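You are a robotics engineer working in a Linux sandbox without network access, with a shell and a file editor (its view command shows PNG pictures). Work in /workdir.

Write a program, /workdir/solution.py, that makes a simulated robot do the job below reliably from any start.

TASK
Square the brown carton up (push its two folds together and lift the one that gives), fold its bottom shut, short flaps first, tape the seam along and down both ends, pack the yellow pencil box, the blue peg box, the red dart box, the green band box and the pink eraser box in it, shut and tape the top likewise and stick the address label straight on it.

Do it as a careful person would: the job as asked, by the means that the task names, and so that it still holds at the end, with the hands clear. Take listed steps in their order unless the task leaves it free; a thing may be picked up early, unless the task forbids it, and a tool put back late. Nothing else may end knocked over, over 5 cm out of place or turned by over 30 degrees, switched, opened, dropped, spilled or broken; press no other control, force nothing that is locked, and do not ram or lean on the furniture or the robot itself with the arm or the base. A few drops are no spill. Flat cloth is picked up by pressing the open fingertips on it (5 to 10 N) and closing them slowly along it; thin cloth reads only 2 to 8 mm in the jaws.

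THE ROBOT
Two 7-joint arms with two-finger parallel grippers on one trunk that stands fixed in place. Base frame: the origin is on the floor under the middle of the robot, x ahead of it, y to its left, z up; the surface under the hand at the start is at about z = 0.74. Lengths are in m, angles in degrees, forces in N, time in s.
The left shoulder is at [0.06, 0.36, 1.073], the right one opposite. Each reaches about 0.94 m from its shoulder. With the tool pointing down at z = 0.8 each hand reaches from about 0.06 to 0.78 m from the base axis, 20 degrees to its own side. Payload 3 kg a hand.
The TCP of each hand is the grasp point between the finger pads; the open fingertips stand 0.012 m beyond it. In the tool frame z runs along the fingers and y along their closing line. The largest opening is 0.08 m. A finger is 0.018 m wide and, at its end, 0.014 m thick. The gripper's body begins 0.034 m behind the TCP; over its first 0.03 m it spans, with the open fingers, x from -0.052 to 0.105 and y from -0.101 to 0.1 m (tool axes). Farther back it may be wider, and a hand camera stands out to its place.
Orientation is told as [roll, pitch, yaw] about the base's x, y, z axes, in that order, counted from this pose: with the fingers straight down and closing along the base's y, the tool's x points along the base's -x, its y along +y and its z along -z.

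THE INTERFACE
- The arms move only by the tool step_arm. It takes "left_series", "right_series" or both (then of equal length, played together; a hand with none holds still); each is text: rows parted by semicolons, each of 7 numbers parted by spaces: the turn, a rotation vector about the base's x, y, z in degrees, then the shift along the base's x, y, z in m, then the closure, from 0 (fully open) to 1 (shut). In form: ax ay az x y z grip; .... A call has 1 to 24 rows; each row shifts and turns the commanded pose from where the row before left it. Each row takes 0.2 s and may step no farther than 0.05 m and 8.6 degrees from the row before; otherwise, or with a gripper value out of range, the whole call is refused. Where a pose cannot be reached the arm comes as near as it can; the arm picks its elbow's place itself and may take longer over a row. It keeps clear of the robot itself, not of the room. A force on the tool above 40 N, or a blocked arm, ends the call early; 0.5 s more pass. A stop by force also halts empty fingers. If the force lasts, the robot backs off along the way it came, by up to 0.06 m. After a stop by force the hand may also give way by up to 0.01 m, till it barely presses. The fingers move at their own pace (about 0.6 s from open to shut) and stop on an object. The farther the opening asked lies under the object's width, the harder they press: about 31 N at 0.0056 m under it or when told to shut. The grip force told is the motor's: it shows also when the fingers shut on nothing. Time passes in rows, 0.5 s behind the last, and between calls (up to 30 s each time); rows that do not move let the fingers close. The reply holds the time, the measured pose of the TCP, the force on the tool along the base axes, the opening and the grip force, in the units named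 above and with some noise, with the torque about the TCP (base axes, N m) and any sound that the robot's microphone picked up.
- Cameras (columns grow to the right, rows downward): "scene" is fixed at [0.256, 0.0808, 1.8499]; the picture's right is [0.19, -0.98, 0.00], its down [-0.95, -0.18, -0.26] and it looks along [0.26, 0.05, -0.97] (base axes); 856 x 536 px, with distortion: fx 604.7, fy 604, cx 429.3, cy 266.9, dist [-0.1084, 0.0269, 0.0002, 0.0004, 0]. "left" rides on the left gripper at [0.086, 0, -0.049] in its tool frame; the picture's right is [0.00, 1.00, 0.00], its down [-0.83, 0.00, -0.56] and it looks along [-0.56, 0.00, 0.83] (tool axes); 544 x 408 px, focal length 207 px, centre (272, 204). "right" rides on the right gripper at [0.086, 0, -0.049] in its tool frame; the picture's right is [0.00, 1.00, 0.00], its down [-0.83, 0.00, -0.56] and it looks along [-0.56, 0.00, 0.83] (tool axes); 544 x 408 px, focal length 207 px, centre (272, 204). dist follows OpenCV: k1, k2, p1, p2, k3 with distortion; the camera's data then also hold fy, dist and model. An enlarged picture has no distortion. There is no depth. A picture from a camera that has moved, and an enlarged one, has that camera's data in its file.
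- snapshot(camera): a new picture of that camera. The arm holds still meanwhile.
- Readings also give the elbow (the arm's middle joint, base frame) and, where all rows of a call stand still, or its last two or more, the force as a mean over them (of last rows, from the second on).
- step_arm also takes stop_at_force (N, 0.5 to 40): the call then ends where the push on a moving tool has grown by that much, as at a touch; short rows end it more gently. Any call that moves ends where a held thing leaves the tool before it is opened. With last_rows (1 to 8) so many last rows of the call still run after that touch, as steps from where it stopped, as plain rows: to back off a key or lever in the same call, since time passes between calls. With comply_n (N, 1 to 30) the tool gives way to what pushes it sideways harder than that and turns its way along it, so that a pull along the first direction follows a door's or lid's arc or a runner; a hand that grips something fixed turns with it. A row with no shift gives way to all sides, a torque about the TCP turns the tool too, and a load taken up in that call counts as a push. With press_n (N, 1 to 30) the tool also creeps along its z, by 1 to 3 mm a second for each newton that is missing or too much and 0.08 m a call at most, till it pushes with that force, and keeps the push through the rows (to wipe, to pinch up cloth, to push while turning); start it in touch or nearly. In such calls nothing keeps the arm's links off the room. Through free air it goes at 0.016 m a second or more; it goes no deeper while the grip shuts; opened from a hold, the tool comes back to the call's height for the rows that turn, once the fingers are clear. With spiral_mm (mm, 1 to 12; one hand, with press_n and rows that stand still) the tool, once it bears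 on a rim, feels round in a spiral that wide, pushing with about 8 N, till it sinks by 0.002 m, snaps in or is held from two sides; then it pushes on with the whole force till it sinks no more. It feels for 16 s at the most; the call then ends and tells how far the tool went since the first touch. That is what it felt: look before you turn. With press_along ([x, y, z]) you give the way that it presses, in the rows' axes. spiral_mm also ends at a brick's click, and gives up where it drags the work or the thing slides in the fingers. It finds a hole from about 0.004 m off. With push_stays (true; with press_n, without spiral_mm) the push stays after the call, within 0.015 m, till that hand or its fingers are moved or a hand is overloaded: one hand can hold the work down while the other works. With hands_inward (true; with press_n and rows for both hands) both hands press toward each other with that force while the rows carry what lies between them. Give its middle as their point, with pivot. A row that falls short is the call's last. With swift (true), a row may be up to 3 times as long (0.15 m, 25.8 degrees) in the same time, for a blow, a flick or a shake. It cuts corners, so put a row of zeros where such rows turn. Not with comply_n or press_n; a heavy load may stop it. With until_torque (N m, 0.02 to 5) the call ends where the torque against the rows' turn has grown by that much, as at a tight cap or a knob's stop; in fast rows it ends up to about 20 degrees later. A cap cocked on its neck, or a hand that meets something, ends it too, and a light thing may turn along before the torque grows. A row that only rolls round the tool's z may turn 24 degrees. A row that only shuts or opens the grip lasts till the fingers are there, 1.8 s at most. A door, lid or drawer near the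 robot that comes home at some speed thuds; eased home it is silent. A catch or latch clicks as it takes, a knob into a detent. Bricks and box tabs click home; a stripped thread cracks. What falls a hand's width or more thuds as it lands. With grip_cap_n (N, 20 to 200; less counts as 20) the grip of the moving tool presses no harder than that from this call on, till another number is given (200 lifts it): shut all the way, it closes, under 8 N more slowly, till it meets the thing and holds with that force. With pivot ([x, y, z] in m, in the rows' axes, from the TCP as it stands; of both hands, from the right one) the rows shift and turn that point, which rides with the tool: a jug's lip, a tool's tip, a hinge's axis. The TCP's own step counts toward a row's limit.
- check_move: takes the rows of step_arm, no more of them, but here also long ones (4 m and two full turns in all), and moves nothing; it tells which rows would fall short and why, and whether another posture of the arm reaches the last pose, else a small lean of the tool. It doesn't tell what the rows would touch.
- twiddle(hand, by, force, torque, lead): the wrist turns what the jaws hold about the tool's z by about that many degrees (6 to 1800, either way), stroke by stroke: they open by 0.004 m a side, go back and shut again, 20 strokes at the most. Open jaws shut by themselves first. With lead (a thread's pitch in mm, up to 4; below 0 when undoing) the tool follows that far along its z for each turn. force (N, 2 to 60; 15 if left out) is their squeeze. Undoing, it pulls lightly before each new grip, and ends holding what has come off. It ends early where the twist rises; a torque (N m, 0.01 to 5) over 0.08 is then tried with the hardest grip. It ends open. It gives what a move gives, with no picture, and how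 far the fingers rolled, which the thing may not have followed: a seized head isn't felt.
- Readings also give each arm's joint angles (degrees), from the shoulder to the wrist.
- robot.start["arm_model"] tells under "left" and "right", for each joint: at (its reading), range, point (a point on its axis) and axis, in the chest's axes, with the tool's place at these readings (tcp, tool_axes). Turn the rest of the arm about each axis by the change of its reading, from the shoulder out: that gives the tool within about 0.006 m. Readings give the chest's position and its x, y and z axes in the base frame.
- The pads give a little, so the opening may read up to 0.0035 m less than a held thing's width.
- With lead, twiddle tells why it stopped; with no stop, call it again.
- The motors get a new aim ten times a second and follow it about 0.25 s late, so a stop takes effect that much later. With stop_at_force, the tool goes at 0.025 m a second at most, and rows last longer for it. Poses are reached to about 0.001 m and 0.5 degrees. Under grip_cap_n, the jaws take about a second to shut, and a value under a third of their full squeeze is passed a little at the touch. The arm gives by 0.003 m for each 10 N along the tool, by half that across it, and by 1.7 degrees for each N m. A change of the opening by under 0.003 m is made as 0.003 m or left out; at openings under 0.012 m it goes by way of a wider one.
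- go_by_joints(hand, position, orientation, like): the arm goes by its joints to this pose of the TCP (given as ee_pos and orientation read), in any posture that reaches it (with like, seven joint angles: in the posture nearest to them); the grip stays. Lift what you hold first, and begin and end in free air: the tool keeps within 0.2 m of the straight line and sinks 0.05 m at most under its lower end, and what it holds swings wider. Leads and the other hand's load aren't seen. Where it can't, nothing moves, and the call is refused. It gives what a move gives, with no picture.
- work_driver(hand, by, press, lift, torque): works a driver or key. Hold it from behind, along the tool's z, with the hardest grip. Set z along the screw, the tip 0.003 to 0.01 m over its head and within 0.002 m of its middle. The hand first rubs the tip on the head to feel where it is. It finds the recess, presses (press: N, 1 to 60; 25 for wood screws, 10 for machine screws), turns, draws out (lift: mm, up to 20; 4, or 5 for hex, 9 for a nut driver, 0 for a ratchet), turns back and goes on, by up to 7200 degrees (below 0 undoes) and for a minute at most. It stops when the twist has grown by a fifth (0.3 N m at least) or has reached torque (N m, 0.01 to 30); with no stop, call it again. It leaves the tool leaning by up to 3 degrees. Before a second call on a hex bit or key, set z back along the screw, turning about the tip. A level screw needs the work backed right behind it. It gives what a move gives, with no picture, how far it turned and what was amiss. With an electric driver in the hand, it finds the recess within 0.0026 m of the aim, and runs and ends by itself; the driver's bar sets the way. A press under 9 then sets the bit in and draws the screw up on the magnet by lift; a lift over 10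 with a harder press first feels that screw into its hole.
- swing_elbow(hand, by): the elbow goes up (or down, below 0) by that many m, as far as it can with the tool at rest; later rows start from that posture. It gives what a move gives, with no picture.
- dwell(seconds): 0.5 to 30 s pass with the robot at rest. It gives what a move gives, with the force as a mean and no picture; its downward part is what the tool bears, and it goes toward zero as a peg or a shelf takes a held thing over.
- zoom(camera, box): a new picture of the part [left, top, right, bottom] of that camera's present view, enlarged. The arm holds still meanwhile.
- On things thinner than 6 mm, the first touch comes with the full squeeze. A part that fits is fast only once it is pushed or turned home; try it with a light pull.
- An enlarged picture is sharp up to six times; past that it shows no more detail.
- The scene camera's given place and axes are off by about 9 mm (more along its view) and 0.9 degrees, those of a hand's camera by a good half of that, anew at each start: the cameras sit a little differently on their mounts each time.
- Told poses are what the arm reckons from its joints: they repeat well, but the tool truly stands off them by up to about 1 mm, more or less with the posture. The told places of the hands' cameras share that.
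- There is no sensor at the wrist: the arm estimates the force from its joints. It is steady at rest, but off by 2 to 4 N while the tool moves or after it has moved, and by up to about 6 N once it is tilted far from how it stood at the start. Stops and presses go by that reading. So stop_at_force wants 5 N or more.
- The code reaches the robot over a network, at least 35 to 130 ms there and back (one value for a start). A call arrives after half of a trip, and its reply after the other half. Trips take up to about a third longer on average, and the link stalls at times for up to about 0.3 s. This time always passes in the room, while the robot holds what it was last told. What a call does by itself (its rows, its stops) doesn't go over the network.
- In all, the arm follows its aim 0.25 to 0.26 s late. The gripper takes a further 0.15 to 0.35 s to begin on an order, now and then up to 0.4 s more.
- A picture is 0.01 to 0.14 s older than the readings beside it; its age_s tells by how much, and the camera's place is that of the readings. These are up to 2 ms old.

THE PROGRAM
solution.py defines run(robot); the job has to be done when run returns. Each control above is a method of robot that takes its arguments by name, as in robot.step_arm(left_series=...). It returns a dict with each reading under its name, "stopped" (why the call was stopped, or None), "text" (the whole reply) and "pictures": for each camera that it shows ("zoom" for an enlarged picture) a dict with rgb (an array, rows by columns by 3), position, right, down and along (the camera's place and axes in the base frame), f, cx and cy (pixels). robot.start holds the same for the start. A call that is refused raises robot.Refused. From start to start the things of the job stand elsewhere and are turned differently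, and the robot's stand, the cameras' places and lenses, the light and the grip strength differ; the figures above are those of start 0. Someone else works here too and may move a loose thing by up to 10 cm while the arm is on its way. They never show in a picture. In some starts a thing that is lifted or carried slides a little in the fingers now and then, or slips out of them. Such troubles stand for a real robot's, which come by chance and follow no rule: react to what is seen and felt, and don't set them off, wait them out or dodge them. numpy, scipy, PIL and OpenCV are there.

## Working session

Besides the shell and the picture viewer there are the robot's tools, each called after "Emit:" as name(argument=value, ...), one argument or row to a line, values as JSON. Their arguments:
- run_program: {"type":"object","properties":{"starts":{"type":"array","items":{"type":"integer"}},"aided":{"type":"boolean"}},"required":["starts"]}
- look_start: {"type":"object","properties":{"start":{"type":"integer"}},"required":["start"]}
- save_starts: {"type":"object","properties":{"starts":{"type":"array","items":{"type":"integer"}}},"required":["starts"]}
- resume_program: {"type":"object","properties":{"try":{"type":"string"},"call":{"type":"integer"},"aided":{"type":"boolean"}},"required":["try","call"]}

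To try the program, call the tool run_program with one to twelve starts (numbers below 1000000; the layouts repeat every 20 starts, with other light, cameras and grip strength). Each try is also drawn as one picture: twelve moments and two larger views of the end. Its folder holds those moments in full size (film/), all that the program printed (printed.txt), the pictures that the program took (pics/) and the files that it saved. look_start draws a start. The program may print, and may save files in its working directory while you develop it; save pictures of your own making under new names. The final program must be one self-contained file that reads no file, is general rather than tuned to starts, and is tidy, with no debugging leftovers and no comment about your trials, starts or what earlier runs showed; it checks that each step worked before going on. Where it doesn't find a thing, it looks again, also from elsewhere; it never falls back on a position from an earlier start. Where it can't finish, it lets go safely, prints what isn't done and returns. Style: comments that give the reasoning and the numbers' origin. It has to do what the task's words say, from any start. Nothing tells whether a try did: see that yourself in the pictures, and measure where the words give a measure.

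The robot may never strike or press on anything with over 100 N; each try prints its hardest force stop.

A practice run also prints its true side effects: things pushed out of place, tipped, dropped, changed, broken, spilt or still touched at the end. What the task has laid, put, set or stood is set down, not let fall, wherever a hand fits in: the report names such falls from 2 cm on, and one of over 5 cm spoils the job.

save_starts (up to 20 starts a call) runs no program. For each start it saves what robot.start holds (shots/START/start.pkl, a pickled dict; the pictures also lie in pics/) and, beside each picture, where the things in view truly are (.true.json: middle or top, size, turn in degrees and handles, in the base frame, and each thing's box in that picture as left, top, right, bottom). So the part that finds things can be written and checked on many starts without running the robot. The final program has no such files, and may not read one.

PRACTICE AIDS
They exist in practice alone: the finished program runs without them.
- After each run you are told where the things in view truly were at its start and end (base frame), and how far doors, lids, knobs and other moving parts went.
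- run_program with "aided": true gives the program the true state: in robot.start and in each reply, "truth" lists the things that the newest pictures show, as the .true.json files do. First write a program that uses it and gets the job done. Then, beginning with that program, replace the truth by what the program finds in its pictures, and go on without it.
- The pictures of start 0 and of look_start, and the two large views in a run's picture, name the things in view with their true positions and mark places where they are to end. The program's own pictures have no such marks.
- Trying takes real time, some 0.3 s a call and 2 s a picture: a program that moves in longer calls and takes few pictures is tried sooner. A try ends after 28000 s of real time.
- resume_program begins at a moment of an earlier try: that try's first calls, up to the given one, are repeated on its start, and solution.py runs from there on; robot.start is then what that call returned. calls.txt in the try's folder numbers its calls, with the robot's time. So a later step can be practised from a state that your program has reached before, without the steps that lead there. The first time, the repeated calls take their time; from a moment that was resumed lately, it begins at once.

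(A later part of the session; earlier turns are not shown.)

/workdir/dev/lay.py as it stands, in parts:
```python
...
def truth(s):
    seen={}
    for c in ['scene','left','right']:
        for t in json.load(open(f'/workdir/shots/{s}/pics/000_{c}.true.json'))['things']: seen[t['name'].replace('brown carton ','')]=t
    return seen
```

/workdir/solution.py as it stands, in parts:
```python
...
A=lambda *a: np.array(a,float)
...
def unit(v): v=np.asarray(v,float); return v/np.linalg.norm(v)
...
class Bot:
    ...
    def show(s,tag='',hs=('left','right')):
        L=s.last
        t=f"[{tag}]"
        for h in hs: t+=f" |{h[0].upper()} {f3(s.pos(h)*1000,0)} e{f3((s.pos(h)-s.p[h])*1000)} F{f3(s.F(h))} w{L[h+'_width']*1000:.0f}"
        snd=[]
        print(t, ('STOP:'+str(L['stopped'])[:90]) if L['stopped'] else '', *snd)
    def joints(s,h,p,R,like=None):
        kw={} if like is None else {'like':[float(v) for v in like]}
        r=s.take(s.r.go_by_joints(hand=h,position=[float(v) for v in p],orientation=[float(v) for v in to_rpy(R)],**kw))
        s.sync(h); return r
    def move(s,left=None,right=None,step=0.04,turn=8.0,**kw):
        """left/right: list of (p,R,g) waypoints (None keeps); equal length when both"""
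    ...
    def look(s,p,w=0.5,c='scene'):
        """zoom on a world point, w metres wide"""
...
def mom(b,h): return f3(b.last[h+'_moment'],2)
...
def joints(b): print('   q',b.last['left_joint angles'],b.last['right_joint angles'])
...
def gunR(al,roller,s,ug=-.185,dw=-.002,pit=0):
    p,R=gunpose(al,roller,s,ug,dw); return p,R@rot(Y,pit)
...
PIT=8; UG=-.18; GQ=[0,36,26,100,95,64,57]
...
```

```bash
cd /workdir; cat dev/xlib.py; cat dev/b.sh
```

```text
import numpy as np, cv2, json, math
from scipy.spatial.transform import Rotation as Rot
np.set_printoptions(precision=4, suppress=True, linewidth=200)
A=lambda *a: np.array(a,float)
R0=np.diag([-1.,1.,-1.])
X,Y,Z=np.eye(3)
def unit(v): v=np.asarray(v,float); return v/np.linalg.norm(v)
def rot(axis,deg): return Rot.from_rotvec(unit(axis)*np.radians(deg)).as_matrix()
def rpy(r,p,y): return Rot.from_euler('xyz',[r,p,y],degrees=True).as_matrix()@R0
def to_rpy(R): return Rot.from_matrix(R@R0.T).as_euler('xyz',degrees=True)
def frame(z,x=None,y=None):
    z=unit(z)
    if x is not None:
        x=unit(x-z*np.dot(x,z)); y=np.cross(z,x)
    else:
        y=unit(y-z*np.dot(y,z)); x=np.cross(y,z)
    return np.c_[x,y,z]
def f3(v,n=1): return '('+','.join(f'{x:.{n}f}' for x in v)+')'
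def box_pts(x,y,z): return [(a,b,c) for a in x for b in y for c in z]
HAND=np.array(box_pts((-.022,.022),(-.102,.102),(-.034,-.1))+box_pts((-.054,-.03),(-.02,.02),(-.045,-.082))+box_pts((.073,.11),(-.02,.02),(-.05,-.083))+[(.046*np.cos(a),.046*np.sin(a),z) for a in np.arange(8)*np.pi/4 for z in(-.11,-.16)]+[(.06*np.cos(a),.06*np.sin(a),-.25) for a in np.arange(8)*np.pi/4])
def low(p,R): q=p+HAND@R.T; return q[q[:,2].argmin()]
class Stop(Exception): pass
class Bot:
    def __init__(s,robot):
        s.r=robot; s.last=None; s.p={}; s.R={}; s.g={}; s.n=0
        st=robot.start
        if 'left_ee_pos' not in st: st=robot.dwell(seconds=0.5)
        s.take(st); s.sync('left'); s.sync('right')
        for h in('left','right'): s.g[h]=1.0 if st[h+'_gripper_force']>5 else float(np.clip(1-st[h+'_width']/0.08,0,1))
    def take(s,r):
        if 'left_ee_pos' in r: s.last=r
        for l in r.get('text','').split('\n'):
            if 'heard' in l.lower(): print('   ~',l)
        return r
    def pos(s,h): return np.array(s.last[h+'_ee_pos'])
    def ori(s,h): return rpy(*s.last[h+'_orientation'])
    def F(s,h): return np.array(s.last.get(h+'_mean force',s.last[h+'_ft_force']))
    def sync(s,h): s.p[h]=s.pos(h); s.R[h]=s.ori(h)
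    def show(s,tag='',hs=('left','right')):
        L=s.last
        t=f"[{tag}]"
        for h in hs: t+=f" |{h[0].upper()} {f3(s.pos(h)*1000,0)} e{f3((s.pos(h)-s.p[h])*1000)} F{f3(s.F(h))} w{L[h+'_width']*1000:.0f}"
        snd=[]
        print(t, ('STOP:'+str(L['stopped'])[:90]) if L['stopped'] else '', *snd)
    def joints(s,h,p,R,like=None):
        kw={} if like is None else {'like':[float(v) for v in like]}
        r=s.take(s.r.go_by_joints(hand=h,position=[float(v) for v in p],orientation=[float(v) for v in to_rpy(R)],**kw))
        s.sync(h); return r
    def move(s,left=None,right=None,step=0.04,turn=8.0,**kw):
        """left/right: list of (p,R,g) waypoints (None keeps); equal length when both"""
        ways={h:w for h,w in(('left',left),('right',right)) if w is not None}
        ways={h:([w] if isinstance(w,tuple) else w) for h,w in ways.items()}
        n=max(len(w) for w in ways.values())
        cur={h:(s.p[h],s.R[h],s.g[h]) for h in ways}; rows={h:[] for h in ways}
        for i in range(n):
            tg={}
            for h,w in ways.items():
                q=list(w[min(i,len(w)-1)])+[None]*2
                tg[h]=tuple(cur[h][k] if q[k] is None else (np.asarray(q[k],float) if k<2 else q[k]) for k in range(3))
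            m=1
            for h in ways:
                w=Rot.from_matrix(tg[h][1]@cur[h][1].T).as_rotvec(degrees=True)
                m=max(m,math.ceil(np.linalg.norm(tg[h][0]-cur[h][0])/step-1e-6),math.ceil(np.linalg.norm(w)/turn-1e-6))
            for h in ways:
                w=Rot.from_matrix(tg[h][1]@cur[h][1].T).as_rotvec(degrees=True)
                for k in range(1,m+1):
                    rows[h].append((cur[h][0]+(tg[h][0]-cur[h][0])*k/m,Rot.from_rotvec(w*k/m,degrees=True).as_matrix()@cur[h][1],tg[h][2]))
                cur[h]=tg[h]
        N=len(next(iter(rows.values())))
        for h in rows:
            q=min((low(p,R) for p,R,g in rows[h]),key=lambda q:q[2])
            if q[2]<.765: print('  LOW',h,f3(q,3))
        for a in range(0,N,24):
            args={}
            for h in ways:
                p,R=s.p[h],s.R[h]; t=[]
                for q,Q,g in rows[h][a:a+24]:
                    w=Rot.from_matrix(Q@R.T).as_rotvec(degrees=True)
                    t.append(' '.join(f'{v:.4f}' for v in w)+' '+' '.join(f'{v:.6f}' for v in q-p)+f' {g:.4f}'); p,R=q,Q
                args[h+'_series']='; '.join(t); s.p[h],s.R[h],s.g[h]=p,R,g
            r=s.take(s.r.step_arm(**args,**kw))
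            if r['stopped'] or kw.get('press_n') or kw.get('comply_n'):
                for h in ways: s.sync(h)
            if r['stopped']:
                for h in('left','right'): s.sync(h)
                if not kw.get('stop_at_force'): s.show('stop'); raise SystemExit if 0 else Stop()
                break
        return r
    def go(s,h,p=None,R=None,g=None,**kw): return s.move(**{h:(p,R,g)},**kw)
    def by(s,h,d,**kw): return s.go(h,s.p[h]+np.asarray(d,float),**kw)
    def wait(s,t=0.5): return s.take(s.r.dwell(seconds=t))
    def snap(s,c='scene'):
        r=s.r.snapshot(camera=c); s.truth={t['name'].replace('brown carton ',''):t for t in r.get('truth',[])}; return r['pictures'][c]
    def look(s,p,w=0.5,c='scene'):
        """zoom on a world point, w metres wide"""
        if c=='scene':
            if not hasattr(s,'cam'):
                s.cam=s.r.start.get('pictures',{}).get('scene') or s.snap()
            k=s.cam
        else:
            R=s.ori(c); k=dict(position=s.pos(c)+R@A(.086,0,-.049),right=R@Y,down=R@A(-.827,0,-.562),along=R@A(-.562,0,.827),f=206.9,cx=272,cy=204)
        d=np.asarray(p)-k['position']; z=d@k['along']; u=k['cx']+k['f']*(d@k['right'])/z; v=k['cy']+k['f']*(d@k['down'])/z; a=k['f']*w/2/z
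        W,H=(856,536) if c=='scene' else (544,408); b=a*H/W
        u=min(max(u,a),W-a); v=min(max(v,b),H-b)
        r=s.r.zoom(camera=c,box=[int(max(0,u-a)),int(max(0,v-b)),int(min(W,u+a)),int(min(H,v+b))])
        s.truth={t['name'].replace('brown carton ',''):t for t in r.get('truth',[])}
        return r['pictures']['zoom']
    def angles(s):
        T=s.truth
        print('   ',{k.replace(' flap','').replace('bottom','b').replace('top','t'):v['now'] for k,v in T.items() if 'now' in v and(abs(v['now'])>2.5 and k not in('back wall','right wall'))}, {k:T['brown carton'][k] for k in('centre','yaw','tilt')} if 'brown carton' in T else '')
CAM_P=A(.086,0,-.049); CAM_R=np.c_[Y,A(-.8268,0,-.5625),A(-.5625,0,.8268)]
def cam_pose(eye,target,down):
    """tool pose that puts the hand camera at eye, looking at target, picture-down along down"""
    Rc=frame(np.asarray(target,float)-eye,y=np.asarray(down,float)); R=Rc@CAM_R.T
    return np.asarray(eye)-R@CAM_P,R
def gunpose(al,roller,s=-X,ug=-.195,dw=0.):
    u=-(s*np.cos(np.radians(al))+Z*np.sin(np.radians(al))); w=np.cross(Z,s); v=np.cross(w,u)
    return np.asarray(roller)+ug*u+.034*v+dw*w,frame(-w,x=-u)
def mom(b,h): return f3(b.last[h+'_moment'],2)
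#!/bin/bash
# build an experiment: lib + stdin; def main(b)
cat /workdir/dev/xlib.py /workdir/dev/st1.py /workdir/dev/st2.py - > /workdir/solution.py
cat >> /workdir/solution.py <<'F'
def run(robot):
    b=Bot(robot)
    try: main(b)
    except Stop: b.look(A(.48,0,.85),.7); print('ABORT')
F
```

```bash
cd /workdir; cat dev/st1.py; cat dev/st2.py
```

```text
T0=.74
def handR(side,n,tau,pitch=0):
    """side +1: hand on the +n side, leaning out by tau, camera inward; then pitched about n"""
    t=np.radians(tau); z=-side*n*np.sin(t)-Z*np.cos(t)
    return rot(n,pitch)@frame(z,x=-side*n*np.cos(t)+Z*np.sin(t))
TIP=A(.009,0,.012)
def square(b,M,e,log=True):
    """M: front/right joint on the table, e: unit along the carton toward the left fold"""
    t=.0035; n=-e
    def st(th,ps,pre,tl=10,tr=0,dz=0):
        th,ps=np.radians([th,ps]); o=t*max(np.sin(ps),np.sin(th-ps))
        L=M+e*(.2*np.cos(ps)+o-pre)+Z*(.0041+.2*np.sin(ps)+dz); R=M-e*(.14*np.cos(th-ps)+o-pre)+Z*(-.0028+.14*np.sin(th-ps)+dz)
        Q=handR(-1,n,tl); P=handR(1,n,tr)
        return (L-Q@TIP,Q,.3),(R-P@TIP,P,.3)
    def to(*a,**k):
        l,r=st(*a,**k); b.move(left=l,right=r,step=.015)
    def dia(th,**k): return st(th,th/2,0,tl=max(10,th/2-15),tr=max(0,th/2-15),dz=.002,**k)
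    l,r=st(2,0,-.005,dz=.08); b.move(left=l,right=r)
    to(2,0,-.005,dz=.012); to(2,0,-.005); to(2,0,.01); b.show('push'); to(10,8,.01); to(16,14,.002); to(24,16,.001,dz=.002); to(32,18,0,dz=.002); b.show(32)
    ls,rs=zip(*[dia(a) for a in np.linspace(32,143,26)[1:]]); b.move(left=list(ls),right=list(rs),step=.015); b.show(143)

def cframe(n,up):
    """carton frame: columns s (along the seam), n (across, to the right hand), up"""
    n=unit(n); up=unit(up-n*(up@n)); return np.c_[np.cross(n,up),n,up]
def azn(a): a=np.radians(a); return A(-np.sin(a),-np.cos(a),0)
def tumble(b,c0,B0,c1,B1,g0,grip=A(0,0,0),tau=68,half=.0735,pre=.004,lift=.035,g=.35,strut=None):
    """c0,B0 / c1,B1: pose before/after (column 1 = press axis); grip: world offset of the grip point before"""
    w=Rot.from_matrix(B1@B0.T).as_rotvec(); n0=B0[:,1]; nh=unit(n0*A(1,1,0)); Rw=cframe(n0,Z)@cframe(nh,Z).T
    def st(f,pre,up=0):
        Q=Rot.from_rotvec(w*f).as_matrix(); c=c0+(c1-c0)*f+Z*(up+lift*abs(np.sin(np.pi*f))**.7); o=[]
        for side in(-1,1):
            R=Q@Rw@handR(side,nh,tau,g0); p=c+Q@(grip+side*(n0 if strut is None else strut)*(half-pre)); o.append((p-R@TIP,R,g))
        return o
    def to(*a,step=.015,**k):
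        l,r=st(*a,**k); b.move(left=l,right=r,step=step)
    to(0,-.04,up=.03,step=.04); to(0,-.015); to(0,pre,step=.006); b.show('press')
    ls,rs=zip(*[st(f,pre,.006) for f in np.linspace(0,1,15)]); b.move(left=list(ls),right=list(rs),step=.015); b.show('turned')
    to(1,pre,.001,step=.003); b.show('down'); to(1,-.02,.001,step=.008); to(1,-.04,.05,step=.03)
def walls(b): print('   ',{k.replace('bottom','b').replace('top','t'):v['centre'] for k,v in b.truth.items() if 'wall' in k or k=='brown carton'})
def joints(b): print('   q',b.last['left_joint angles'],b.last['right_joint angles'])
def stand(b,h,c0,B0,grip,c1,B1,eps=35,clear=.006,dry=False,cam=-1):
    """pinch a long flap (grip: world point) and turn the carton from c0,B0 to c1,B1"""
    s,n,up=B0.T; e=np.radians(eps); R=frame(-up*np.cos(e)+s*np.sin(e),x=cam*(s*np.cos(e)+up*np.sin(e)))
    w=Rot.from_matrix(B1@B0.T).as_rotvec(); P=[]
    corners=np.array(box_pts((-.1035,.1035),(-.07,.07),(-.1155,.1155)))@B0.T
    for f in np.linspace(0,1,16):
        Q=Rot.from_rotvec(w*f).as_matrix(); c=c0+(c1-c0)*f
        if 0<f<1: c[2]=T0-(corners@Q.T)[:,2].min()+clear
        P.append((c+Q@(grip-c0),Q@R))
    if dry: return P
    b.go(h,grip+up*.06+Z*.1,R,.55); b.go(h,grip+up*.04); b.go(h,grip,step=.015); b.show('at',[h]); b.go(h,g=1); b.wait(); b.show('pinch',[h])
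    b.move(**{h:P[1:8]},step=.03); b.look(c0,.6); b.angles(); b.move(**{h:P[8:]},step=.03); b.show('stood',[h]); b.look(c1,.6); b.angles(); b.go(h,g=.6); b.wait(); b.by(h,Z*.06)
def transit(b,h,p,R,like=None,g=None,zs=1.12):
    if b.p[h][2]<zs-.01: b.go(h,A(*b.p[h][:2],zs),g=g,step=.05)
    q=A(p[0],p[1],max(zs,p[2]))
    if like is not None: b.joints(h,q,R,like)
    else: b.go(h,q,R,step=.05)
    b.go(h,p,R,g,step=.05)
def foldpt(H,inn,phi,r,t=.0035,half=.014):
    """TCP of a closed vertical hand whose tip corner touches the flap's outer face at radius r"""
    a=np.radians(phi); p=H+r*(np.sin(a)*inn+np.cos(a)*Z)+t*(-np.cos(a)*inn+np.sin(a)*Z)
    return p+inn*half*np.clip((phi-90)/10,-1,1)+Z*.012
def cpose(b,z=None):
    """centre, seam dir s (toward robot), n (right), m (along the short walls, toward right)"""
    T=b.truth
    if 'brown carton' in T: b.front=T['brown carton']
    for k in('left wall','right wall','back wall'):
        if k in T: b.th=T[k]['now'] if k[0]!='b' else 180-T[k]['now']
    f=np.array(b.front['centre']); y=np.radians(b.front['yaw']); s=A(np.cos(y),np.sin(y),0)
    if s[0]>0: s=-s
    n=np.cross(Z,s); th=np.radians(getattr(b,'th',90)); m=n*np.sin(th)+s*np.cos(th); c=f+n*.00175+m*.07
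    if z is not None: c[2]=z
    return c,s,n,m
def edgept(H,inn,be,dr=0.,r=.07,t=.0035):
    a=np.radians(be); return H+(r-dr)*(np.sin(a)*inn+np.cos(a)*Z)+t*(-np.cos(a)*inn+np.sin(a)*Z)
def outR(side,n,tau):
    """hand on the side*n side, leaning out by tau, camera outward"""
    t=np.radians(tau); return frame(-side*n*np.sin(t)-Z*np.cos(t),x=side*n)
def longP(H,inn,be,R,tau):
    dr=min(.003,.0012/np.tan(np.radians(max(be,1)))) if be<90 else 0
    if be<=90-tau: return edgept(H,inn,be,dr)-R@A(0,0,.012),R
    return edgept(H,inn,be,dr,r=.07-.009)-R@A(.009,0,.012),R
def gunR(al,roller,s,ug=-.185,dw=-.002,pit=0):
    p,R=gunpose(al,roller,s,ug,dw); return p,R@rot(Y,pit)
def tapeinfo(b): print('    ',[(k,v) for k,v in b.truth.items() if 'tape' in k and 'gun' not in k or 'strip' in k], b.last['text'][-200:].split('\n')[-1] if 0 else '')
def shortflaps(b,c,zh,first=True):
    h='left'
    for i,k in enumerate((-1,1)):
        b.look(c,.4); c,s,n,m=cpose(b,zh); inn=np.cross(m,Z)*-k; H=c+k*s*.1-m*.015; R=frame(-Z,x=-n)
        def P(be):
            dr=min(.002,.0012/np.tan(np.radians(max(be,1)))) if be<90 else 0
            if be<=90: return edgept(H,inn,be,dr)-inn*.004+Z*.012,R
            return edgept(H,inn,be,0,r=.07-.018)+inn*.014+Z*.012,R
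        if i==0: transit(b,h,P(0)[0]+Z*.015,R,g=1,like=[40,10,0,120,0,60,-80])
        else: b.go(h,P(0)[0]+Z*.015,R)
        b.move(left=[P(a) for a in(0,8,16,28,40,52,65,78,90,100,108,115)],step=.012); b.show('short',[h])
        b.move(left=[P(a) for a in(100,90,75,60,45)]+[(P(45)[0]+Z*.045,)],step=.02)
    b.look(c,.4); b.angles()
def longflaps(b,c,zh):
    c,s,n,m=cpose(b,zh); R=outR(-1,n,5); p=c-n*.033+Z*(.0035+.012)
    b.go('left',p+Z*.06,R,g=.12); b.go('left',p-Z*.002,step=.01); b.show('held',['left'])
    tau=38; R=outR(1,n,tau); H=c+m*.07+Z*.0035-s*.055; h='right'; P=lambda a:longP(H,-n,a,R,tau)
    transit(b,h,P(0)[0]+Z*.015,R,g=1,like=[16,-1,11,139,48,37,-101])
    b.move(right=[P(a) for a in(0,8,16,26,36)],step=.01); b.show(36); b.by('left',Z*.05); joints(b); b.by('left',Z*.05); joints(b); b.by('left',-n*.08+Z*.02); joints(b)
    b.move(right=[P(a) for a in(48,60,75,90)],step=.012); b.show(90,[h]); b.wait(2)
    b.move(right=[P(a) for a in(75,60,48,38)]+[(P(38)[0]+Z*.04+n*.02,)],step=.02); b.by(h,n*.15+Z*.08)
    b.look(c,.4); b.angles(); c,s,n,m=cpose(b,zh); h='left'
    t=np.radians(12); R=frame(-s*np.sin(t)-Z*np.cos(t),x=s); H=c-m*.07+Z*.0035+s*.08; tip=R@A(.009,0,.012)
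    P=lambda a:(edgept(H,n,a,min(.002,.0012/np.tan(np.radians(max(a,1)))))-n*.004-tip,R)
    b.go(h,P(0)[0]+Z*.03,R,g=1); b.go(h,P(0)[0]+Z*.01); b.move(left=[P(a) for a in(0,8,16,28,40,52,65,78,90)],step=.012); b.show(90,[h]); b.wait(2)
    b.move(left=[P(a) for a in(75,60,48,38)]+[(P(38)[0]+Z*.02,)],step=.02); b.look(c,.4); b.angles(); c,s,n,m=cpose(b,zh+.007)
    p=c+s*.08-tip; b.go(h,p+Z*.07,g=.58); b.go(h,p+Z*.045,step=.008)
    b.move(left=[(p+Z*z,R,g) for z,g in((.04,.7),(.035,.8),(.028,.9),(.02,1),(.01,1),(0,1),(-.005,1))],step=.004); b.show('shut',[h]); b.look(c,.4); b.angles()
PIT=8; UG=-.18; GQ=[0,36,26,100,95,64,57]
def takegun(b,G=A(.462,-.342,.768)):
    h='right'; R=R0@rot(Y,PIT)
    transit(b,h,G+Z*.08,R,g=.3,like=[10,0,0,140,0,45,10]); b.go(h,G,step=.02); b.go(h,g=1); b.wait(); b.show('grip',[h]); b.by(h,Z*.25)
def tape1(b,c,s,pw=.007):
    h='right'; n=np.cross(Z,s); G=lambda al,ds,dz:gunR(al,c+s*ds+Z*dz,s,UG-.003,-.001,PIT)
    b.joints(h,*G(105,-.135,.05),like=[-21,42,55,101,81,49,62]); joints(b)
    b.move(right=[G(105,-.135,-.05)]); b.move(right=[G(105,-.1155+pw,-.05)],step=.006); b.show('wall',[h]); print('    M',mom(b,h))
    b.move(right=[G(105,-.1155+pw,0),G(103,-.112+pw*.7,.007),G(100,-.1035,.009),G(92,-.07,.009),G(95,0,.009)],step=.01,turn=5); b.show('mid'); joints(b)
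def tape2(b,c,s,pw=.007):
    h='right'; n=np.cross(Z,s); G=lambda al,ds,dz:gunR(al,c+s*ds+Z*dz,s,UG-.003,-.001,PIT)
    b.by('left',Z*.03+s*.02); b.by('left',-n*.17+Z*.03); R=outR(-1,n,45); p=c-n*.06-R@A(.009,0,.012)
    b.go('left',p+Z*.05-n*.08,R,g=0); b.go('left',p+Z*.015); b.go('left',p-Z*.006,step=.007); b.show('hold'); joints(b)
    b.move(right=[G(72,.05,.008),G(54,.08,.007),G(38,.1035,.006)],step=.01,turn=4); b.show('edge'); joints(b)
    b.move(right=[G(37,.112-pw*.7,.004),G(37,.1155-pw,-.003),G(37,.1155-pw,-.05)],step=.008); b.show('leg'); print('    M',mom(b,h)); joints(b)
```

```bash
cd /workdir
cat dev/kin.py; cat runs/038_start8/printed.txt | tail -30; ls runs/038_start8; cat dev/mont.py
```

```text
import pickle,numpy as np,sys
sys.path.insert(0,'/workdir/dev')
from xlib import *
class Arm:
    def __init__(s,m,chest=A(0,0,1.073)):
        s.at=np.array(m['at']); s.lo,s.hi=np.array(m['range']).T; s.pt=np.array(m['point'])+chest; s.ax=np.array([unit(a) for a in m['axis']])
        s.tcp=np.array(m['tcp'])+chest; s.R=np.array(m['tool_axes']).T
        u,_,v=np.linalg.svd(s.R); s.R=u@v
    def fk(s,q):
        Q=Rot.from_rotvec(s.ax*np.radians(q-s.at)[:,None]).as_matrix()
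        R=np.eye(3); t=np.zeros(3); P=[];W=[]
        for i in range(7):
            P.append(R@s.pt[i]+t); W.append(R@s.ax[i]); t=t+R@(s.pt[i]-Q[i]@s.pt[i]); R=R@Q[i]
        return R@s.tcp+t,R@s.R,np.array(P),np.array(W)
    def ik(s,p,R,q,n=60,pull=None,k=0.0):
        q=np.array(q,float)
        for it in range(n):
            a,Q,P,W=s.fk(q); e=np.r_[p-a,.3*Rot.from_matrix(R@Q.T).as_rotvec()]
            J=np.r_[np.cross(W,a-P).T,.3*W.T]
            free=np.ones(7)
            for _ in range(3):
                Jf=J*free; Ji=Jf.T@np.linalg.inv(Jf@Jf.T+1e-4*np.eye(6)); d=Ji@e
                if pull is not None and it<n-8: d=d+(np.diag(free)-Ji@Jf)@np.radians(pull-q)*k
                d=np.degrees(d); d*=min(1,15/max(np.abs(d).max(),1e-9))
                hit=((q+d>s.hi)|(q+d<s.lo))&(free>0)
                if not hit.any(): break
                free[hit]=0
            q=np.clip(q+d,s.lo,s.hi)
            if pull is None and np.linalg.norm(e)<1e-5: break
        return q,np.linalg.norm(e)
    def margin(s,q): return np.minimum(q-s.lo,s.hi-q).min()
st=pickle.load(open('/workdir/shots/8/start.pkl','rb'))
ARM={h:Arm(st['arm_model'][h]) for h in('left','right')}
Q0={h:np.array(st[h+'_joint angles']) for h in ARM}
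def family(h,p,R,n=60,seed=0):
    a=ARM[h]; rng=np.random.default_rng(seed); out=[]
    for i in range(n):
        q,e=a.ik(p,R,rng.uniform(a.lo,a.hi))
        if e<1e-4 and all(np.abs(q-o).max()>20 for o in out): out.append(q)
    return sorted(out,key=lambda q:-a.margin(q))
def path(h,poses,q,quiet=False,every=1):
    a=ARM[h]; Q=[]
    for i,(p,R) in enumerate(poses):
        q,e=a.ik(p,R,q); Q.append(q)
        if not quiet and i%every==0: P=a.fk(q)[2]; print(f3(p,3),f3(q,0),f'm{a.margin(q):.0f} e{e*1000:.1f} elbow{f3(P[3],2)} wrist{f3(P[5],2)}')
    return np.array(Q)
LO=A(-164,-99,-164,6,-164,-33,-209); HI=A(164,99,164,174,164,179,119)
def _Rz(a): c,s=np.cos(a),np.sin(a); o=np.zeros_like(a); return np.stack([np.stack([c,-s,o],-1),np.stack([s,c,o],-1),np.stack([o,o,o+1],-1)],-2)
def _Ry(a): c,s=np.cos(a),np.sin(a); o=np.zeros_like(a); return np.stack([np.stack([c,o,s],-1),np.stack([o,o+1,o],-1),np.stack([-s,o,c],-1)],-2)
def allik(h,p,R,dq=1.0):
    """all postures (rows, degrees) inside the joint ranges, sampled in q7"""
    sg=1 if h=='right' else -1; S=A(.06,-.36*sg,1.073)
    q7=np.radians(np.arange(-209,119.01,dq)); R6=R@_Rz(-sg*q7); v=p-S-R6@A(-.088,0,.207)
    E=A(.0825,0,.316); F=A(-.0825,0,.384); lE,lF=np.linalg.norm(E),np.linalg.norm(F)
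    cs=((v*v).sum(1)-lE**2-lF**2)/(2*lE*lF); ok=np.abs(cs)<1; q7,R6,v,cs=q7[ok],R6[ok],v[ok],cs[ok]
    q4=np.arccos(cs)+np.arctan2(.0825,.316)+np.arctan2(.0825,.384)
    a=_Ry(-q4)@E+F; b=np.einsum('nji,nj->ni',R6,v); sn=-b[:,1]/a[:,0]; ok=np.abs(sn)<1; q7,R6,q4,a,b,sn=q7[ok],R6[ok],q4[ok],a[ok],b[ok],sn[ok]; out=[]
    for q5 in(np.arcsin(sn),np.pi-np.arcsin(sn)):
        q6=np.arctan2(a[:,0]*np.cos(q5),a[:,2])-np.arctan2(b[:,0],b[:,2])
        M=R6@(_Ry(q4)@_Rz(q5)@_Ry(q6)).transpose(0,2,1)
        for k in(1,-1):
            q2=k*np.arccos(np.clip(M[:,2,2],-1,1)); q1=np.arctan2(k*M[:,1,2],k*M[:,0,2]); q3=np.arctan2(k*M[:,2,1],-k*M[:,2,0])
            Q=np.degrees(np.c_[sg*q1,q2,sg*q3,q4,sg*q5,q6,q7]); Q[:,:6]=(Q[:,:6]+180)%360-180; out.append(Q)
    Q=np.concatenate(out); return Q[margins(Q)>0]
def margins(Q): return np.minimum(Q-LO,HI-Q).min(-1)
def dpath(h,poses,jump=25,dq=2.):
    """best continuous posture path (largest least margin); shoulder compared by elbow direction"""
    L=[allik(h,*p,dq) for p in poses]
    if any(len(q)==0 for q in L): return -1,None
    val=margins(L[0]); back=[]
    for a,b in zip(L,L[1:]):
        d=np.abs(a[:,None]-b[None]).max(-1); sc=np.where(d<jump,val[:,None]-d*1e-3,-9); i=sc.argmax(0); back.append(i); val=np.minimum(sc.max(0),margins(b))
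    i=val.argmax(); m=val[i]; Q=[L[-1][i]]
    for b,l in zip(back[::-1],L[-2::-1]): i=b[i]; Q.append(l[i])
    return m,np.array(Q[::-1])
    {'right b': 54.2, 'left b': 55.1, 'left wall': 86.9} {'centre': [0.483, 0.139, 0.856], 'yaw': 176.0, 'tilt': 90}
[held] |L (478,100,913) e(1.2,-0.8,1.6) F(4.1,0.4,6.2) w70 
[36] |L (477,100,912) e(0.4,-0.2,1.3) F(2.6,-0.5,3.9) w70 |R (522,23,971) e(-0.0,-1.1,3.1) F(0.1,-1.2,7.0) w0 
   q [29.0, -1.4, 2.0, 138.6, 6.6, 40.8, -68.1] [10.0, 11.4, 27.8, 127.5, 57.0, 27.7, -98.1]
   q [28.7, -6.4, 2.1, 136.0, 6.0, 48.3, -67.3] [10.0, 11.5, 27.8, 127.5, 57.0, 27.7, -98.1]
   q [24.6, -13.1, -2.9, 139.9, 5.1, 51.8, -75.5] [10.0, 11.5, 27.8, 127.4, 57.0, 27.7, -98.1]
[90] |R (524,55,921) e(-0.2,-0.3,1.9) F(1.1,1.2,5.6) w0 
    {'left b': 83.7, 'back b': 45.3, 'right b': 88.5, 'left wall': 87.3} {'centre': [0.473, 0.142, 0.856], 'yaw': 177.0, 'tilt': 90}
[90] |L (396,77,920) e(0.2,-0.9,2.3) F(2.9,1.7,6.2) w0 
    {'right b': 86.6, 'front b': 46.4, 'back b': 46.3, 'left b': 86.6, 'left wall': 89.7} {'centre': [0.473, 0.141, 0.856], 'yaw': 175.0, 'tilt': 90}
[shut] |L (393,75,918) e(0.3,-1.5,4.4) F(3.8,-0.4,10.6) w0 
    {'right b': 89.9, 'back b': 90.3, 'front b': 90.1, 'left b': 89.9} {'centre': [0.473, 0.142, 0.856], 'yaw': 175.0, 'tilt': 90}
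[0.4664 0.0706 0.9045] [-0.9962  0.0872  0.    ]
[grip] |R (461,-342,767) e(-0.8,-0.3,-0.7) F(0.0,3.3,1.6) w22 
   q [6.1, -6.8, 36.0, 154.8, -9.5, 21.6, 47.7] [-25.8, 44.8, 62.4, 98.9, 88.4, 46.4, 57.1]
[wall] |R (656,54,1022) e(1.7,-1.1,-0.4) F(8.8,0.7,-6.8) w23 
    M (0.70,-1.02,0.58)
[mid] |L (392,75,918) e(-0.6,-0.8,4.4) F(0.1,2.8,9.0) w0 |R (517,69,1101) e(0.7,1.5,8.6) F(3.2,2.1,21.1) w33 
   q [6.1, -6.8, 35.9, 154.8, -9.3, 21.7, 47.6] [-42.4, 33.2, 79.5, 127.2, 108.6, 47.8, 25.9]
[stop] |L (428,233,972) e(0.0,0.0,0.0) F(2.1,-0.8,0.0) w80 |R (516,70,1102) e(0.0,0.0,0.0) F(1.5,2.6,-1.1) w23 STOP:stopped in row 7 (left hand): the arm was blocked (forearm on something outside); the comm
ABORT
calls.txt
film
film.png
pics
printed.txt
solution.py
import sys,glob,os
from PIL import Image,ImageDraw
# usage: mont.py run(or 'last') cols width [indices or pattern]
run=sys.argv[1]
if run=='last': run=sorted(glob.glob('/workdir/runs/*'),key=os.path.getmtime)[-1]
elif not os.path.isdir(run): run=glob.glob(f'/workdir/runs/{run}*')[0]
cols=int(sys.argv[2]); W=int(sys.argv[3])
fs=[f for f in sorted(glob.glob(run+'/pics/*.png')) if not os.path.basename(f).startswith('000')]
sel=sys.argv[4:]
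if sel:
    if sel[0]=='film': fs=sorted(glob.glob(run+'/film/*.png'))
    elif ':' in sel[0]:
        a,b=sel[0].split(':'); fs=fs[int(a) if a else None:int(b) if b else None]
    elif sel[0].isdigit(): fs=[f for f in fs if int(os.path.basename(f).split('_')[0]) in map(int,sel)]
    else: fs=[f for f in fs if sel[0] in f]
ims=[Image.open(f).convert('RGB') for f in fs]
H=max(int(i.size[1]*W/i.size[0]) for i in ims)
rows=(len(ims)+cols-1)//cols
M=Image.new('RGB',(cols*W,rows*H))
for k,(f,i) in enumerate(zip(fs,ims)):
    i=i.resize((W,int(i.size[1]*W/i.size[0])),Image.LANCZOS); ImageDraw.Draw(i).text((3,3),os.path.basename(f)[:-4],fill=(255,255,0),stroke_width=1,stroke_fill=(0,0,0))
    M.paste(i,(k%cols*W,k//cols*H))
M.save('/workdir/pics/m.png'); print(run,len(ims),M.size)
```

View /workdir/start0/pics/000_scene.png

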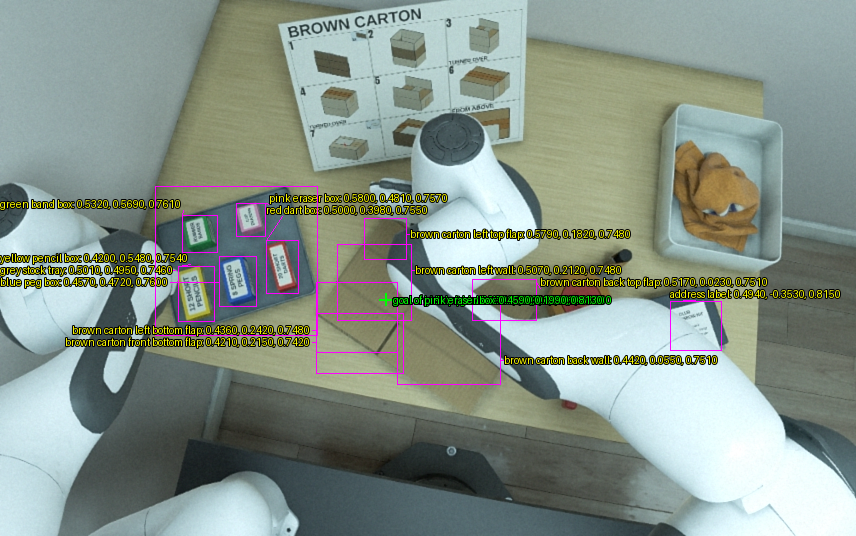

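```bash
cd /workdir; sed -n 68,95p runs/038_start8/calls.txt | cut -c1-150; python3 dev/mont.py 038 3 500 film
```

```text
68 99.7 s step_arm
69 101.0 s step_arm
70 104.8 s step_arm
71 104.8 s zoom
72 106.1 s step_arm
73 109.2 s go_by_joints
74 110.9 s step_arm
75 112.3 s step_arm
76 113.4 s step_arm
77 114.4 s dwell
78 117.1 s step_arm
79 120.9 s go_by_joints
80 122.0 s step_arm
81 123.6 s step_arm
82 128.5 s step_arm
83 129.3 s step_arm
84 131.6 s step_arm
85 134.3 s step_arm
86 134.3 s zoom
/workdir/runs/038_start8 12 (1500, 1248)
```

View /workdir/pics/m.png

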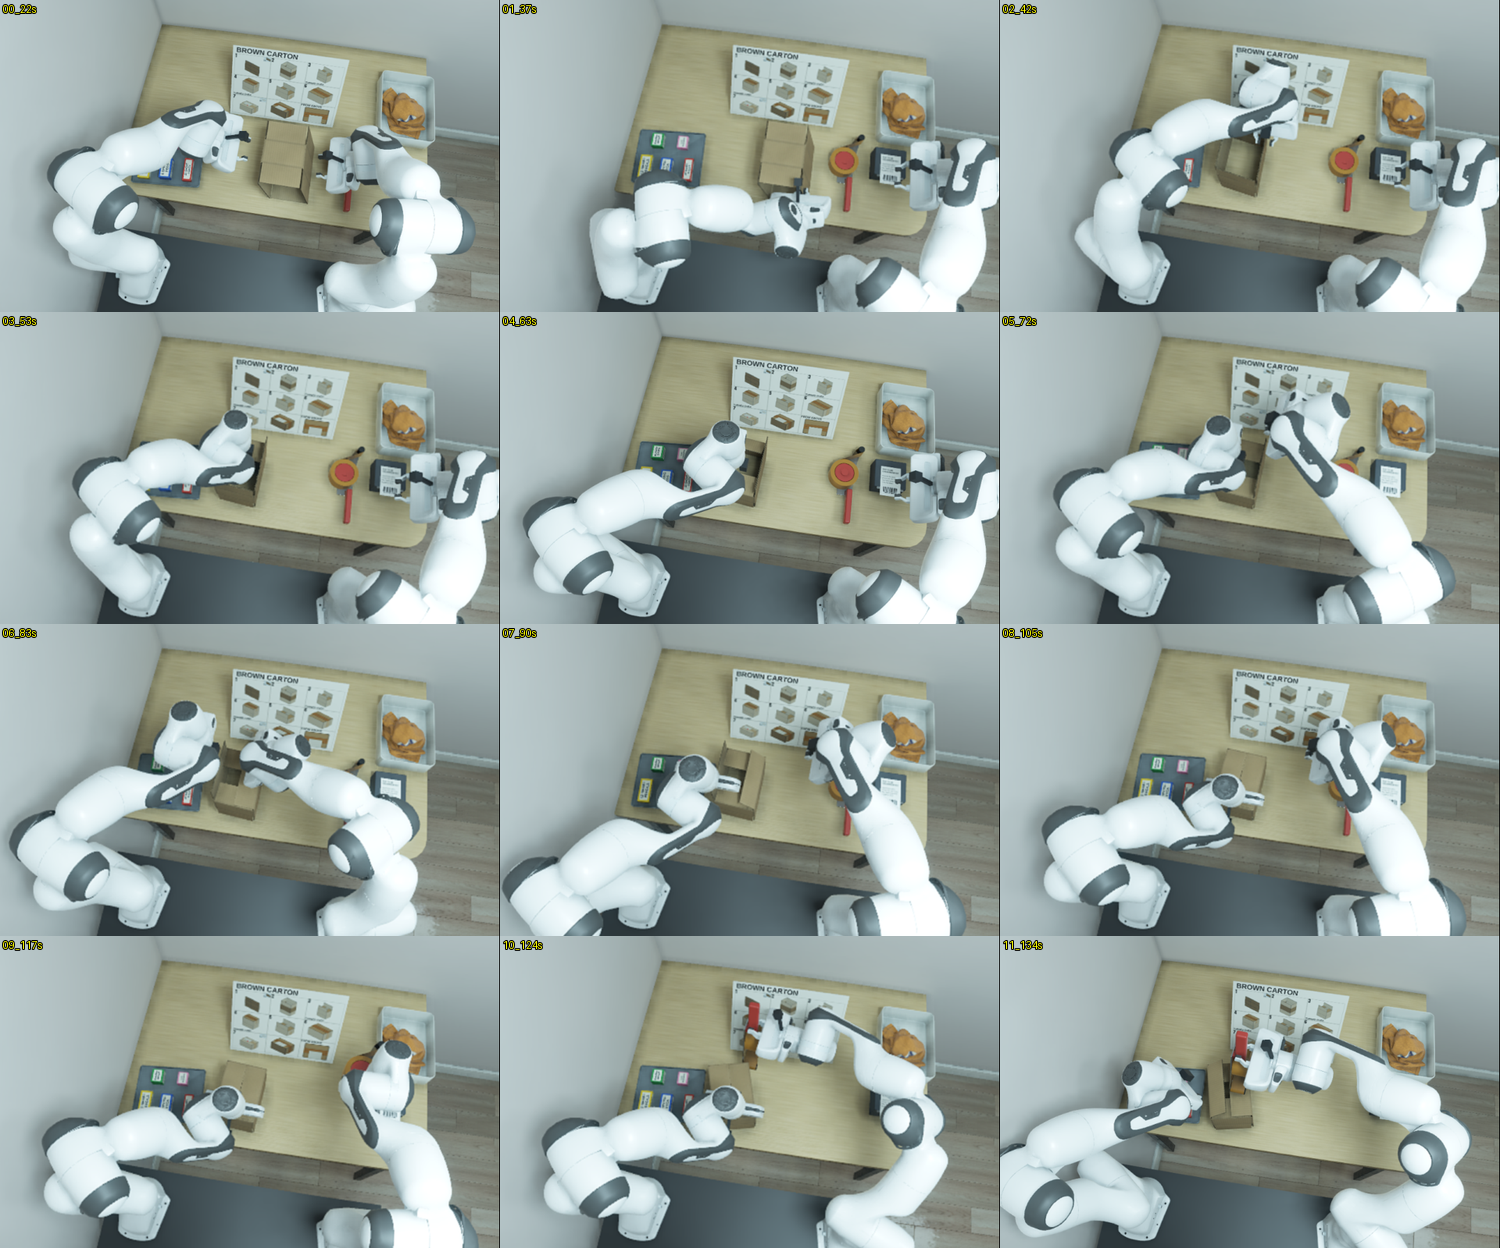

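```bash
cd /workdir; cat runs/033_start8/printed.txt | tail -22; sed -n '/^def main/,$p' runs/033_start8/solution.py | head -30; dev/b.sh <<'E'
def main(b):
    c=A(.4664,.0706,.9045); s=unit(A(-.9962,.0872,0)); h='right'; n=np.cross(Z,s)
    G=lambda al,ds,dz:gunR(al,c+s*ds+Z*dz,s,UG,-.001,PIT)
    def to(*a,**k):
        b.move(right=[G(*a)],step=k.get('step',.008),turn=5); b.show(a,[h]); print('      M',mom(b,h))
    to(120,-.135,.05,step=.04); joints(b); to(120,-.135,-.05,step=.03); joints(b)
    for ds in(-.119,-.115,-.112,-.109): to(120,ds,-.05)
    for dz in(-.03,-.01): to(120,-.109,dz)
    b.look(c-s*.1,.3)
    to(112,-.109,.007); to(100,-.1035,.014); to(92,-.07,.014); to(90,-.035,.014); to(90,0,.014); joints(b)
    b.look(c-s*.05,.35); print(b.truth.keys())
E
```

```text
[(120, -0.116, -0.05)] |R (702,-156,998) e(0.3,-0.4,0.4) F(2.7,-0.3,-5.2) w22 
      M (0.58,-0.45,0.26) L (1.5,-0.9,11.4)
[(120, -0.112, -0.05)] |R (699,-156,998) e(1.0,-1.6,0.6) F(7.1,-2.0,-5.8) w22 
      M (0.37,-0.84,0.43) L (1.1,0.4,11.6)
[(120, -0.108, -0.05)] |R (696,-154,999) e(1.5,-2.0,0.9) F(5.7,-2.2,-5.5) w22 
      M (0.26,-0.98,0.24) L (0.4,0.6,12.4)
     [] 
[(120, -0.108, -0.025)] |R (697,-153,1023) e(1.7,-1.4,-0.0) F(4.3,-0.2,-3.8) w22  heard: rip
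      M (0.10,-0.70,0.03) L (0.4,0.6,11.5)
[(120, -0.108, 0)] |R (695,-153,1048) e(0.4,-1.1,0.5) F(4.8,-1.8,-5.7) w22  heard: rip
      M (0.22,-0.80,0.22) L (-0.4,0.4,12.7)
     [] 
[(110, -0.108, 0.007)] |R (673,-139,1074) e(0.4,-0.9,0.6) F(3.0,0.5,-2.7) w22  heard: rip
      M (0.41,-0.40,0.01) L (1.6,-0.8,10.1)
[(100, -0.1035, 0.012)] |R (643,-120,1093) e(0.1,-0.2,0.4) F(3.1,2.0,-2.5) w22 
      M (0.62,-0.33,0.10) L (1.8,-1.0,10.3)
[(90, -0.08, 0.012)] |R (597,-91,1104) e(0.3,-0.2,2.1) F(2.7,3.1,0.7) w22  heard: rip
      M (1.13,-0.12,0.20) L (2.3,-1.3,9.8)
     [] 
[(85, -0.03, 0.012)] |R (541,-56,1106) e(0.5,-0.7,2.2) F(1.9,1.1,4.4) w22  heard: rip
      M (0.70,-0.12,0.22) L (2.3,-0.9,10.2)
     [] 
def main(b):
    c=A(.4988,-.0317,.9045); s=A(-.848,.5299,0); n=np.cross(Z,s); h='right'
    def to(al,ds,dz,look=False,**k):
        b.go(h,*gunR(al,c+s*ds+Z*dz,s),step=.01,turn=5,**k); b.show((al,ds,dz),[h]); print('      M',mom(b,h),'L',f3(b.F('left')))
        if look: b.look(c-s*.06,.3); tapeinfo(b)
    to(120,-.135,0); to(120,-.135,-.05); to(120,-.120,-.05); to(120,-.116,-.05); to(120,-.112,-.05); to(120,-.108,-.05,1); to(120,-.108,-.025); to(120,-.108,0,1)
    to(110,-.108,.007); to(100,-.1035,.012); to(90,-.08,.012,1); to(85,-.03,.012,1); b.look(c-s*.08,.3,'right')
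def run(robot):
    b=Bot(robot)
    try: main(b)
    except Stop: b.look(A(.48,0,.85),.7); print('ABORT')
```

Emit:
resume_program(
  try="038_start8",
  call=79,
  aided=true,
)

```text
start 8: the program ran to its end; ended at 139 s after 16 calls; force stops 0; side effects: kit carton back bottom is still touched; kit carton front bottom is still touched; kit gun is still touched; picture: runs/040_start8/film.png
truly, at the start (base frame, m): brown carton middle [0.478, 0.02, 0.742], turned -90.0 degrees; yellow pencil box middle [0.41, 0.441, 0.754], turned 4.0 degrees; brown carton inside top [0.438, 0.02, 0.813], turned -90.0 degrees; blue peg box middle [0.413, 0.356, 0.76], turned 4.0 degrees; red dart box middle [0.422, 0.272, 0.755], turned 4.0 degrees; green band box middle [0.521, 0.415, 0.761], turned 4.0 degrees; pink eraser box middle [0.528, 0.315, 0.757], turned 4.0 degrees; address label middle [0.522, -0.485, 0.815], turned -90.0 degrees; brown carton back top flap middle [0.559, -0.12, 0.751], turned to 0.0 degrees (shut 90.0, open 0.0); brown carton front top flap middle [0.559, 0.02, 0.742], turned to 0.0 degrees (shut 90.0, open 0.0); brown carton left top flap middle [0.555, 0.05, 0.748], turned to 0.0 degrees (shut 90.0, open 0.0); brown carton back wall middle [0.478, -0.12, 0.751], turned to 178.0 degrees (shut 90.0, open 0.0); brown carton left wall middle [0.478, 0.05, 0.748], turned to 2.0 degrees (shut 90.0, open 0.0); carton leaflet middle [0.788, -0.055, 0.873], turned -90.0 degrees; brown carton back bottom flap middle [0.397, -0.12, 0.751], turned to 0.0 degrees (shut 90.0, open 0.0); brown carton front bottom flap middle [0.397, 0.02, 0.742], turned to 0.0 degrees (shut 90.0, open 0.0)
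truly, at the end (base frame, m): brown carton middle [0.445, 0.17, 0.856], turned -164.0 degrees; yellow pencil box middle [0.41, 0.441, 0.754], turned 4.0 degrees; brown carton inside top [0.466, 0.101, 0.896], turned -164.0 degrees; blue peg box middle [0.413, 0.356, 0.76], turned 4.0 degrees; red dart box middle [0.422, 0.272, 0.755], turned 4.0 degrees; green band box middle [0.521, 0.415, 0.761], turned 4.0 degrees; pink eraser box middle [0.528, 0.315, 0.757], turned 4.0 degrees; address label middle [0.522, -0.485, 0.815], turned -90.0 degrees; brown carton right bottom flap middle [0.399, 0.08, 0.898], turned to 90.0 degrees (shut 90.0, open 0.0); brown carton right wall middle [0.365, 0.071, 0.856], turned to 87.2 degrees (shut 90.0, open 0.0); red tape gun middle [0.514, 0.065, 1.056], turned -159.0 degrees; brown carton back bottom flap middle [0.47, 0.065, 0.902], turned to 90.3 degrees (shut 90.0, open 0.0); brown carton front bottom flap middle [0.455, 0.136, 0.902], turned to 90.2 degrees (shut 90.0, open 0.0); brown carton back wall middle [0.48, 0.03, 0.856], turned to 92.8 degrees (shut 90.0, open 0.0); brown carton right top flap middle [0.365, 0.072, 0.779], turned to 0.5 degrees (shut 90.0, open 0.0); brown carton left bottom flap middle [0.526, 0.12, 0.898], turned to 90.0 degrees (shut 90.0, open 0.0)
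truly, parts that move: brown carton back top flap turns from 90 (shut) to 0 (open) degrees: 0 at the start, -0.2 to 0.5 on the way, 0.5 at the end; brown carton front top flap turns from 90 (shut) to 0 (open) degrees: 0 at the start, 0 to 1.5 on the way, 0.1 at the end; brown carton left top flap turns from 90 (shut) to 0 (open) degrees: 0 at the start, 0 to 0 on the way, 0 at the end; brown carton back wall turns from 90 (shut) to 0 (open) degrees: 178 at the start, 90.3 to 178 on the way, 92.8 at the end; brown carton left wall turns from 90 (shut) to 0 (open) degrees: 2 at the start, 2 to 89.7 on the way, 89.7 at the end; brown carton back bottom flap turns from 90 (shut) to 0 (open) degrees: 0 at the start, -0.8 to 90.3 on the way, 90.3 at the end; brown carton front bottom flap turns from 90 (shut) to 0 (open) degrees: 0 at the start, -0.6 to 90.2 on the way, 90.2 at the end; brown carton right bottom flap turns from 90 (shut) to 0 (open) degrees: 54.2 at the start, 54.2 to 90.8 on the way, 90 at the end
[(120, -0.135, 0.05)] |R (720,50,1093) e(-0.5,0.4,-0.2) F(1.0,2.6,-4.9) w22 
      M (0.62,-0.17,0.22)
   q [6.1, -6.7, 36.0, 154.8, -9.5, 21.5, 47.8] [-20.9, 49.2, 57.8, 92.3, 85.8, 44.6, 73.7]
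[(120, -0.135, -0.05)] |R (719,49,993) e(-0.6,-0.4,-0.3) F(3.6,2.5,-6.1) w22 
      M (0.65,-0.16,0.55)
   q [6.1, -6.7, 36.0, 154.8, -9.5, 21.5, 47.7] [-18.3, 58.7, 53.5, 90.6, 85.0, 46.9, 66.0]
[(120, -0.119, -0.05)] |R (705,50,993) e(1.0,-1.3,-0.1) F(8.0,1.2,-5.4) w22 
      M (0.61,-0.97,0.46)
[(120, -0.115, -0.05)] |R (701,49,993) e(1.2,-2.3,-0.2) F(8.2,2.6,-4.7) w22 
      M (0.71,-0.96,0.36)
[(120, -0.112, -0.05)] |R (698,49,993) e(1.4,-2.2,-0.3) F(8.6,2.4,-5.9) w23 
      M (0.78,-1.04,0.46)
[(120, -0.109, -0.05)] |R (695,50,993) e(1.1,-2.1,-0.4) F(9.6,3.2,-5.7) w23 
      M (0.77,-1.10,0.49)
[(120, -0.109, -0.03)] |R (695,50,1012) e(0.7,-1.4,-1.1) F(5.6,2.8,-6.9) w23 
      M (0.67,-1.00,0.09)
[(120, -0.109, -0.01)] |R (695,50,1034) e(0.7,-1.8,0.1) F(7.5,1.6,-6.1) w23 
      M (0.64,-0.85,0.26)
[(112, -0.109, 0.007)] |R (674,52,1065) e(0.2,-1.0,-0.5) F(5.1,1.2,-6.2) w23 
      M (0.69,-0.68,0.27)
[(100, -0.1035, 0.014)] |R (635,56,1090) e(0.7,-1.1,0.2) F(5.8,1.5,-3.0) w23 
      M (0.53,-0.63,0.38)
[(92, -0.07, 0.014)] |R (577,61,1101) e(1.0,-0.7,3.5) F(9.1,1.5,3.8) w26 
      M (0.70,-1.32,0.54)
[(90, -0.035, 0.014)] |R (533,65,1100) e(-1.9,-0.2,1.0) F(3.3,3.3,2.2) w22 
      M (0.72,-0.01,0.49)
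[(90, 0, 0.014)] |R (498,69,1099) e(-2.0,0.4,0.8) F(1.4,3.1,2.3) w22 
      M (0.79,0.01,0.27)
   q [6.1, -6.8, 36.0, 154.8, -9.4, 21.6, 47.7] [-44.8, 33.2, 82.3, 130.1, 110.4, 48.2, 22.7]
dict_keys(['brown carton', 'yellow pencil box', 'inside', 'blue peg box', 'red dart box', 'green band box', 'pink eraser box', 'address label', 'right bottom flap', 'right wall', 'red tape gun', 'back bottom flap', 'front bottom flap', 'back wall', 'right top flap', 'left bottom flap'])
```

```bash
cd /workdir; python3 dev/mont.py last 2 760; cp pics/m.png pics/m1.png; python3 dev/mont.py 033 2 760
```

```text
/workdir/runs/040_start8 3 (1520, 952)
/workdir/runs/033_start8 6 (1520, 1710)
```

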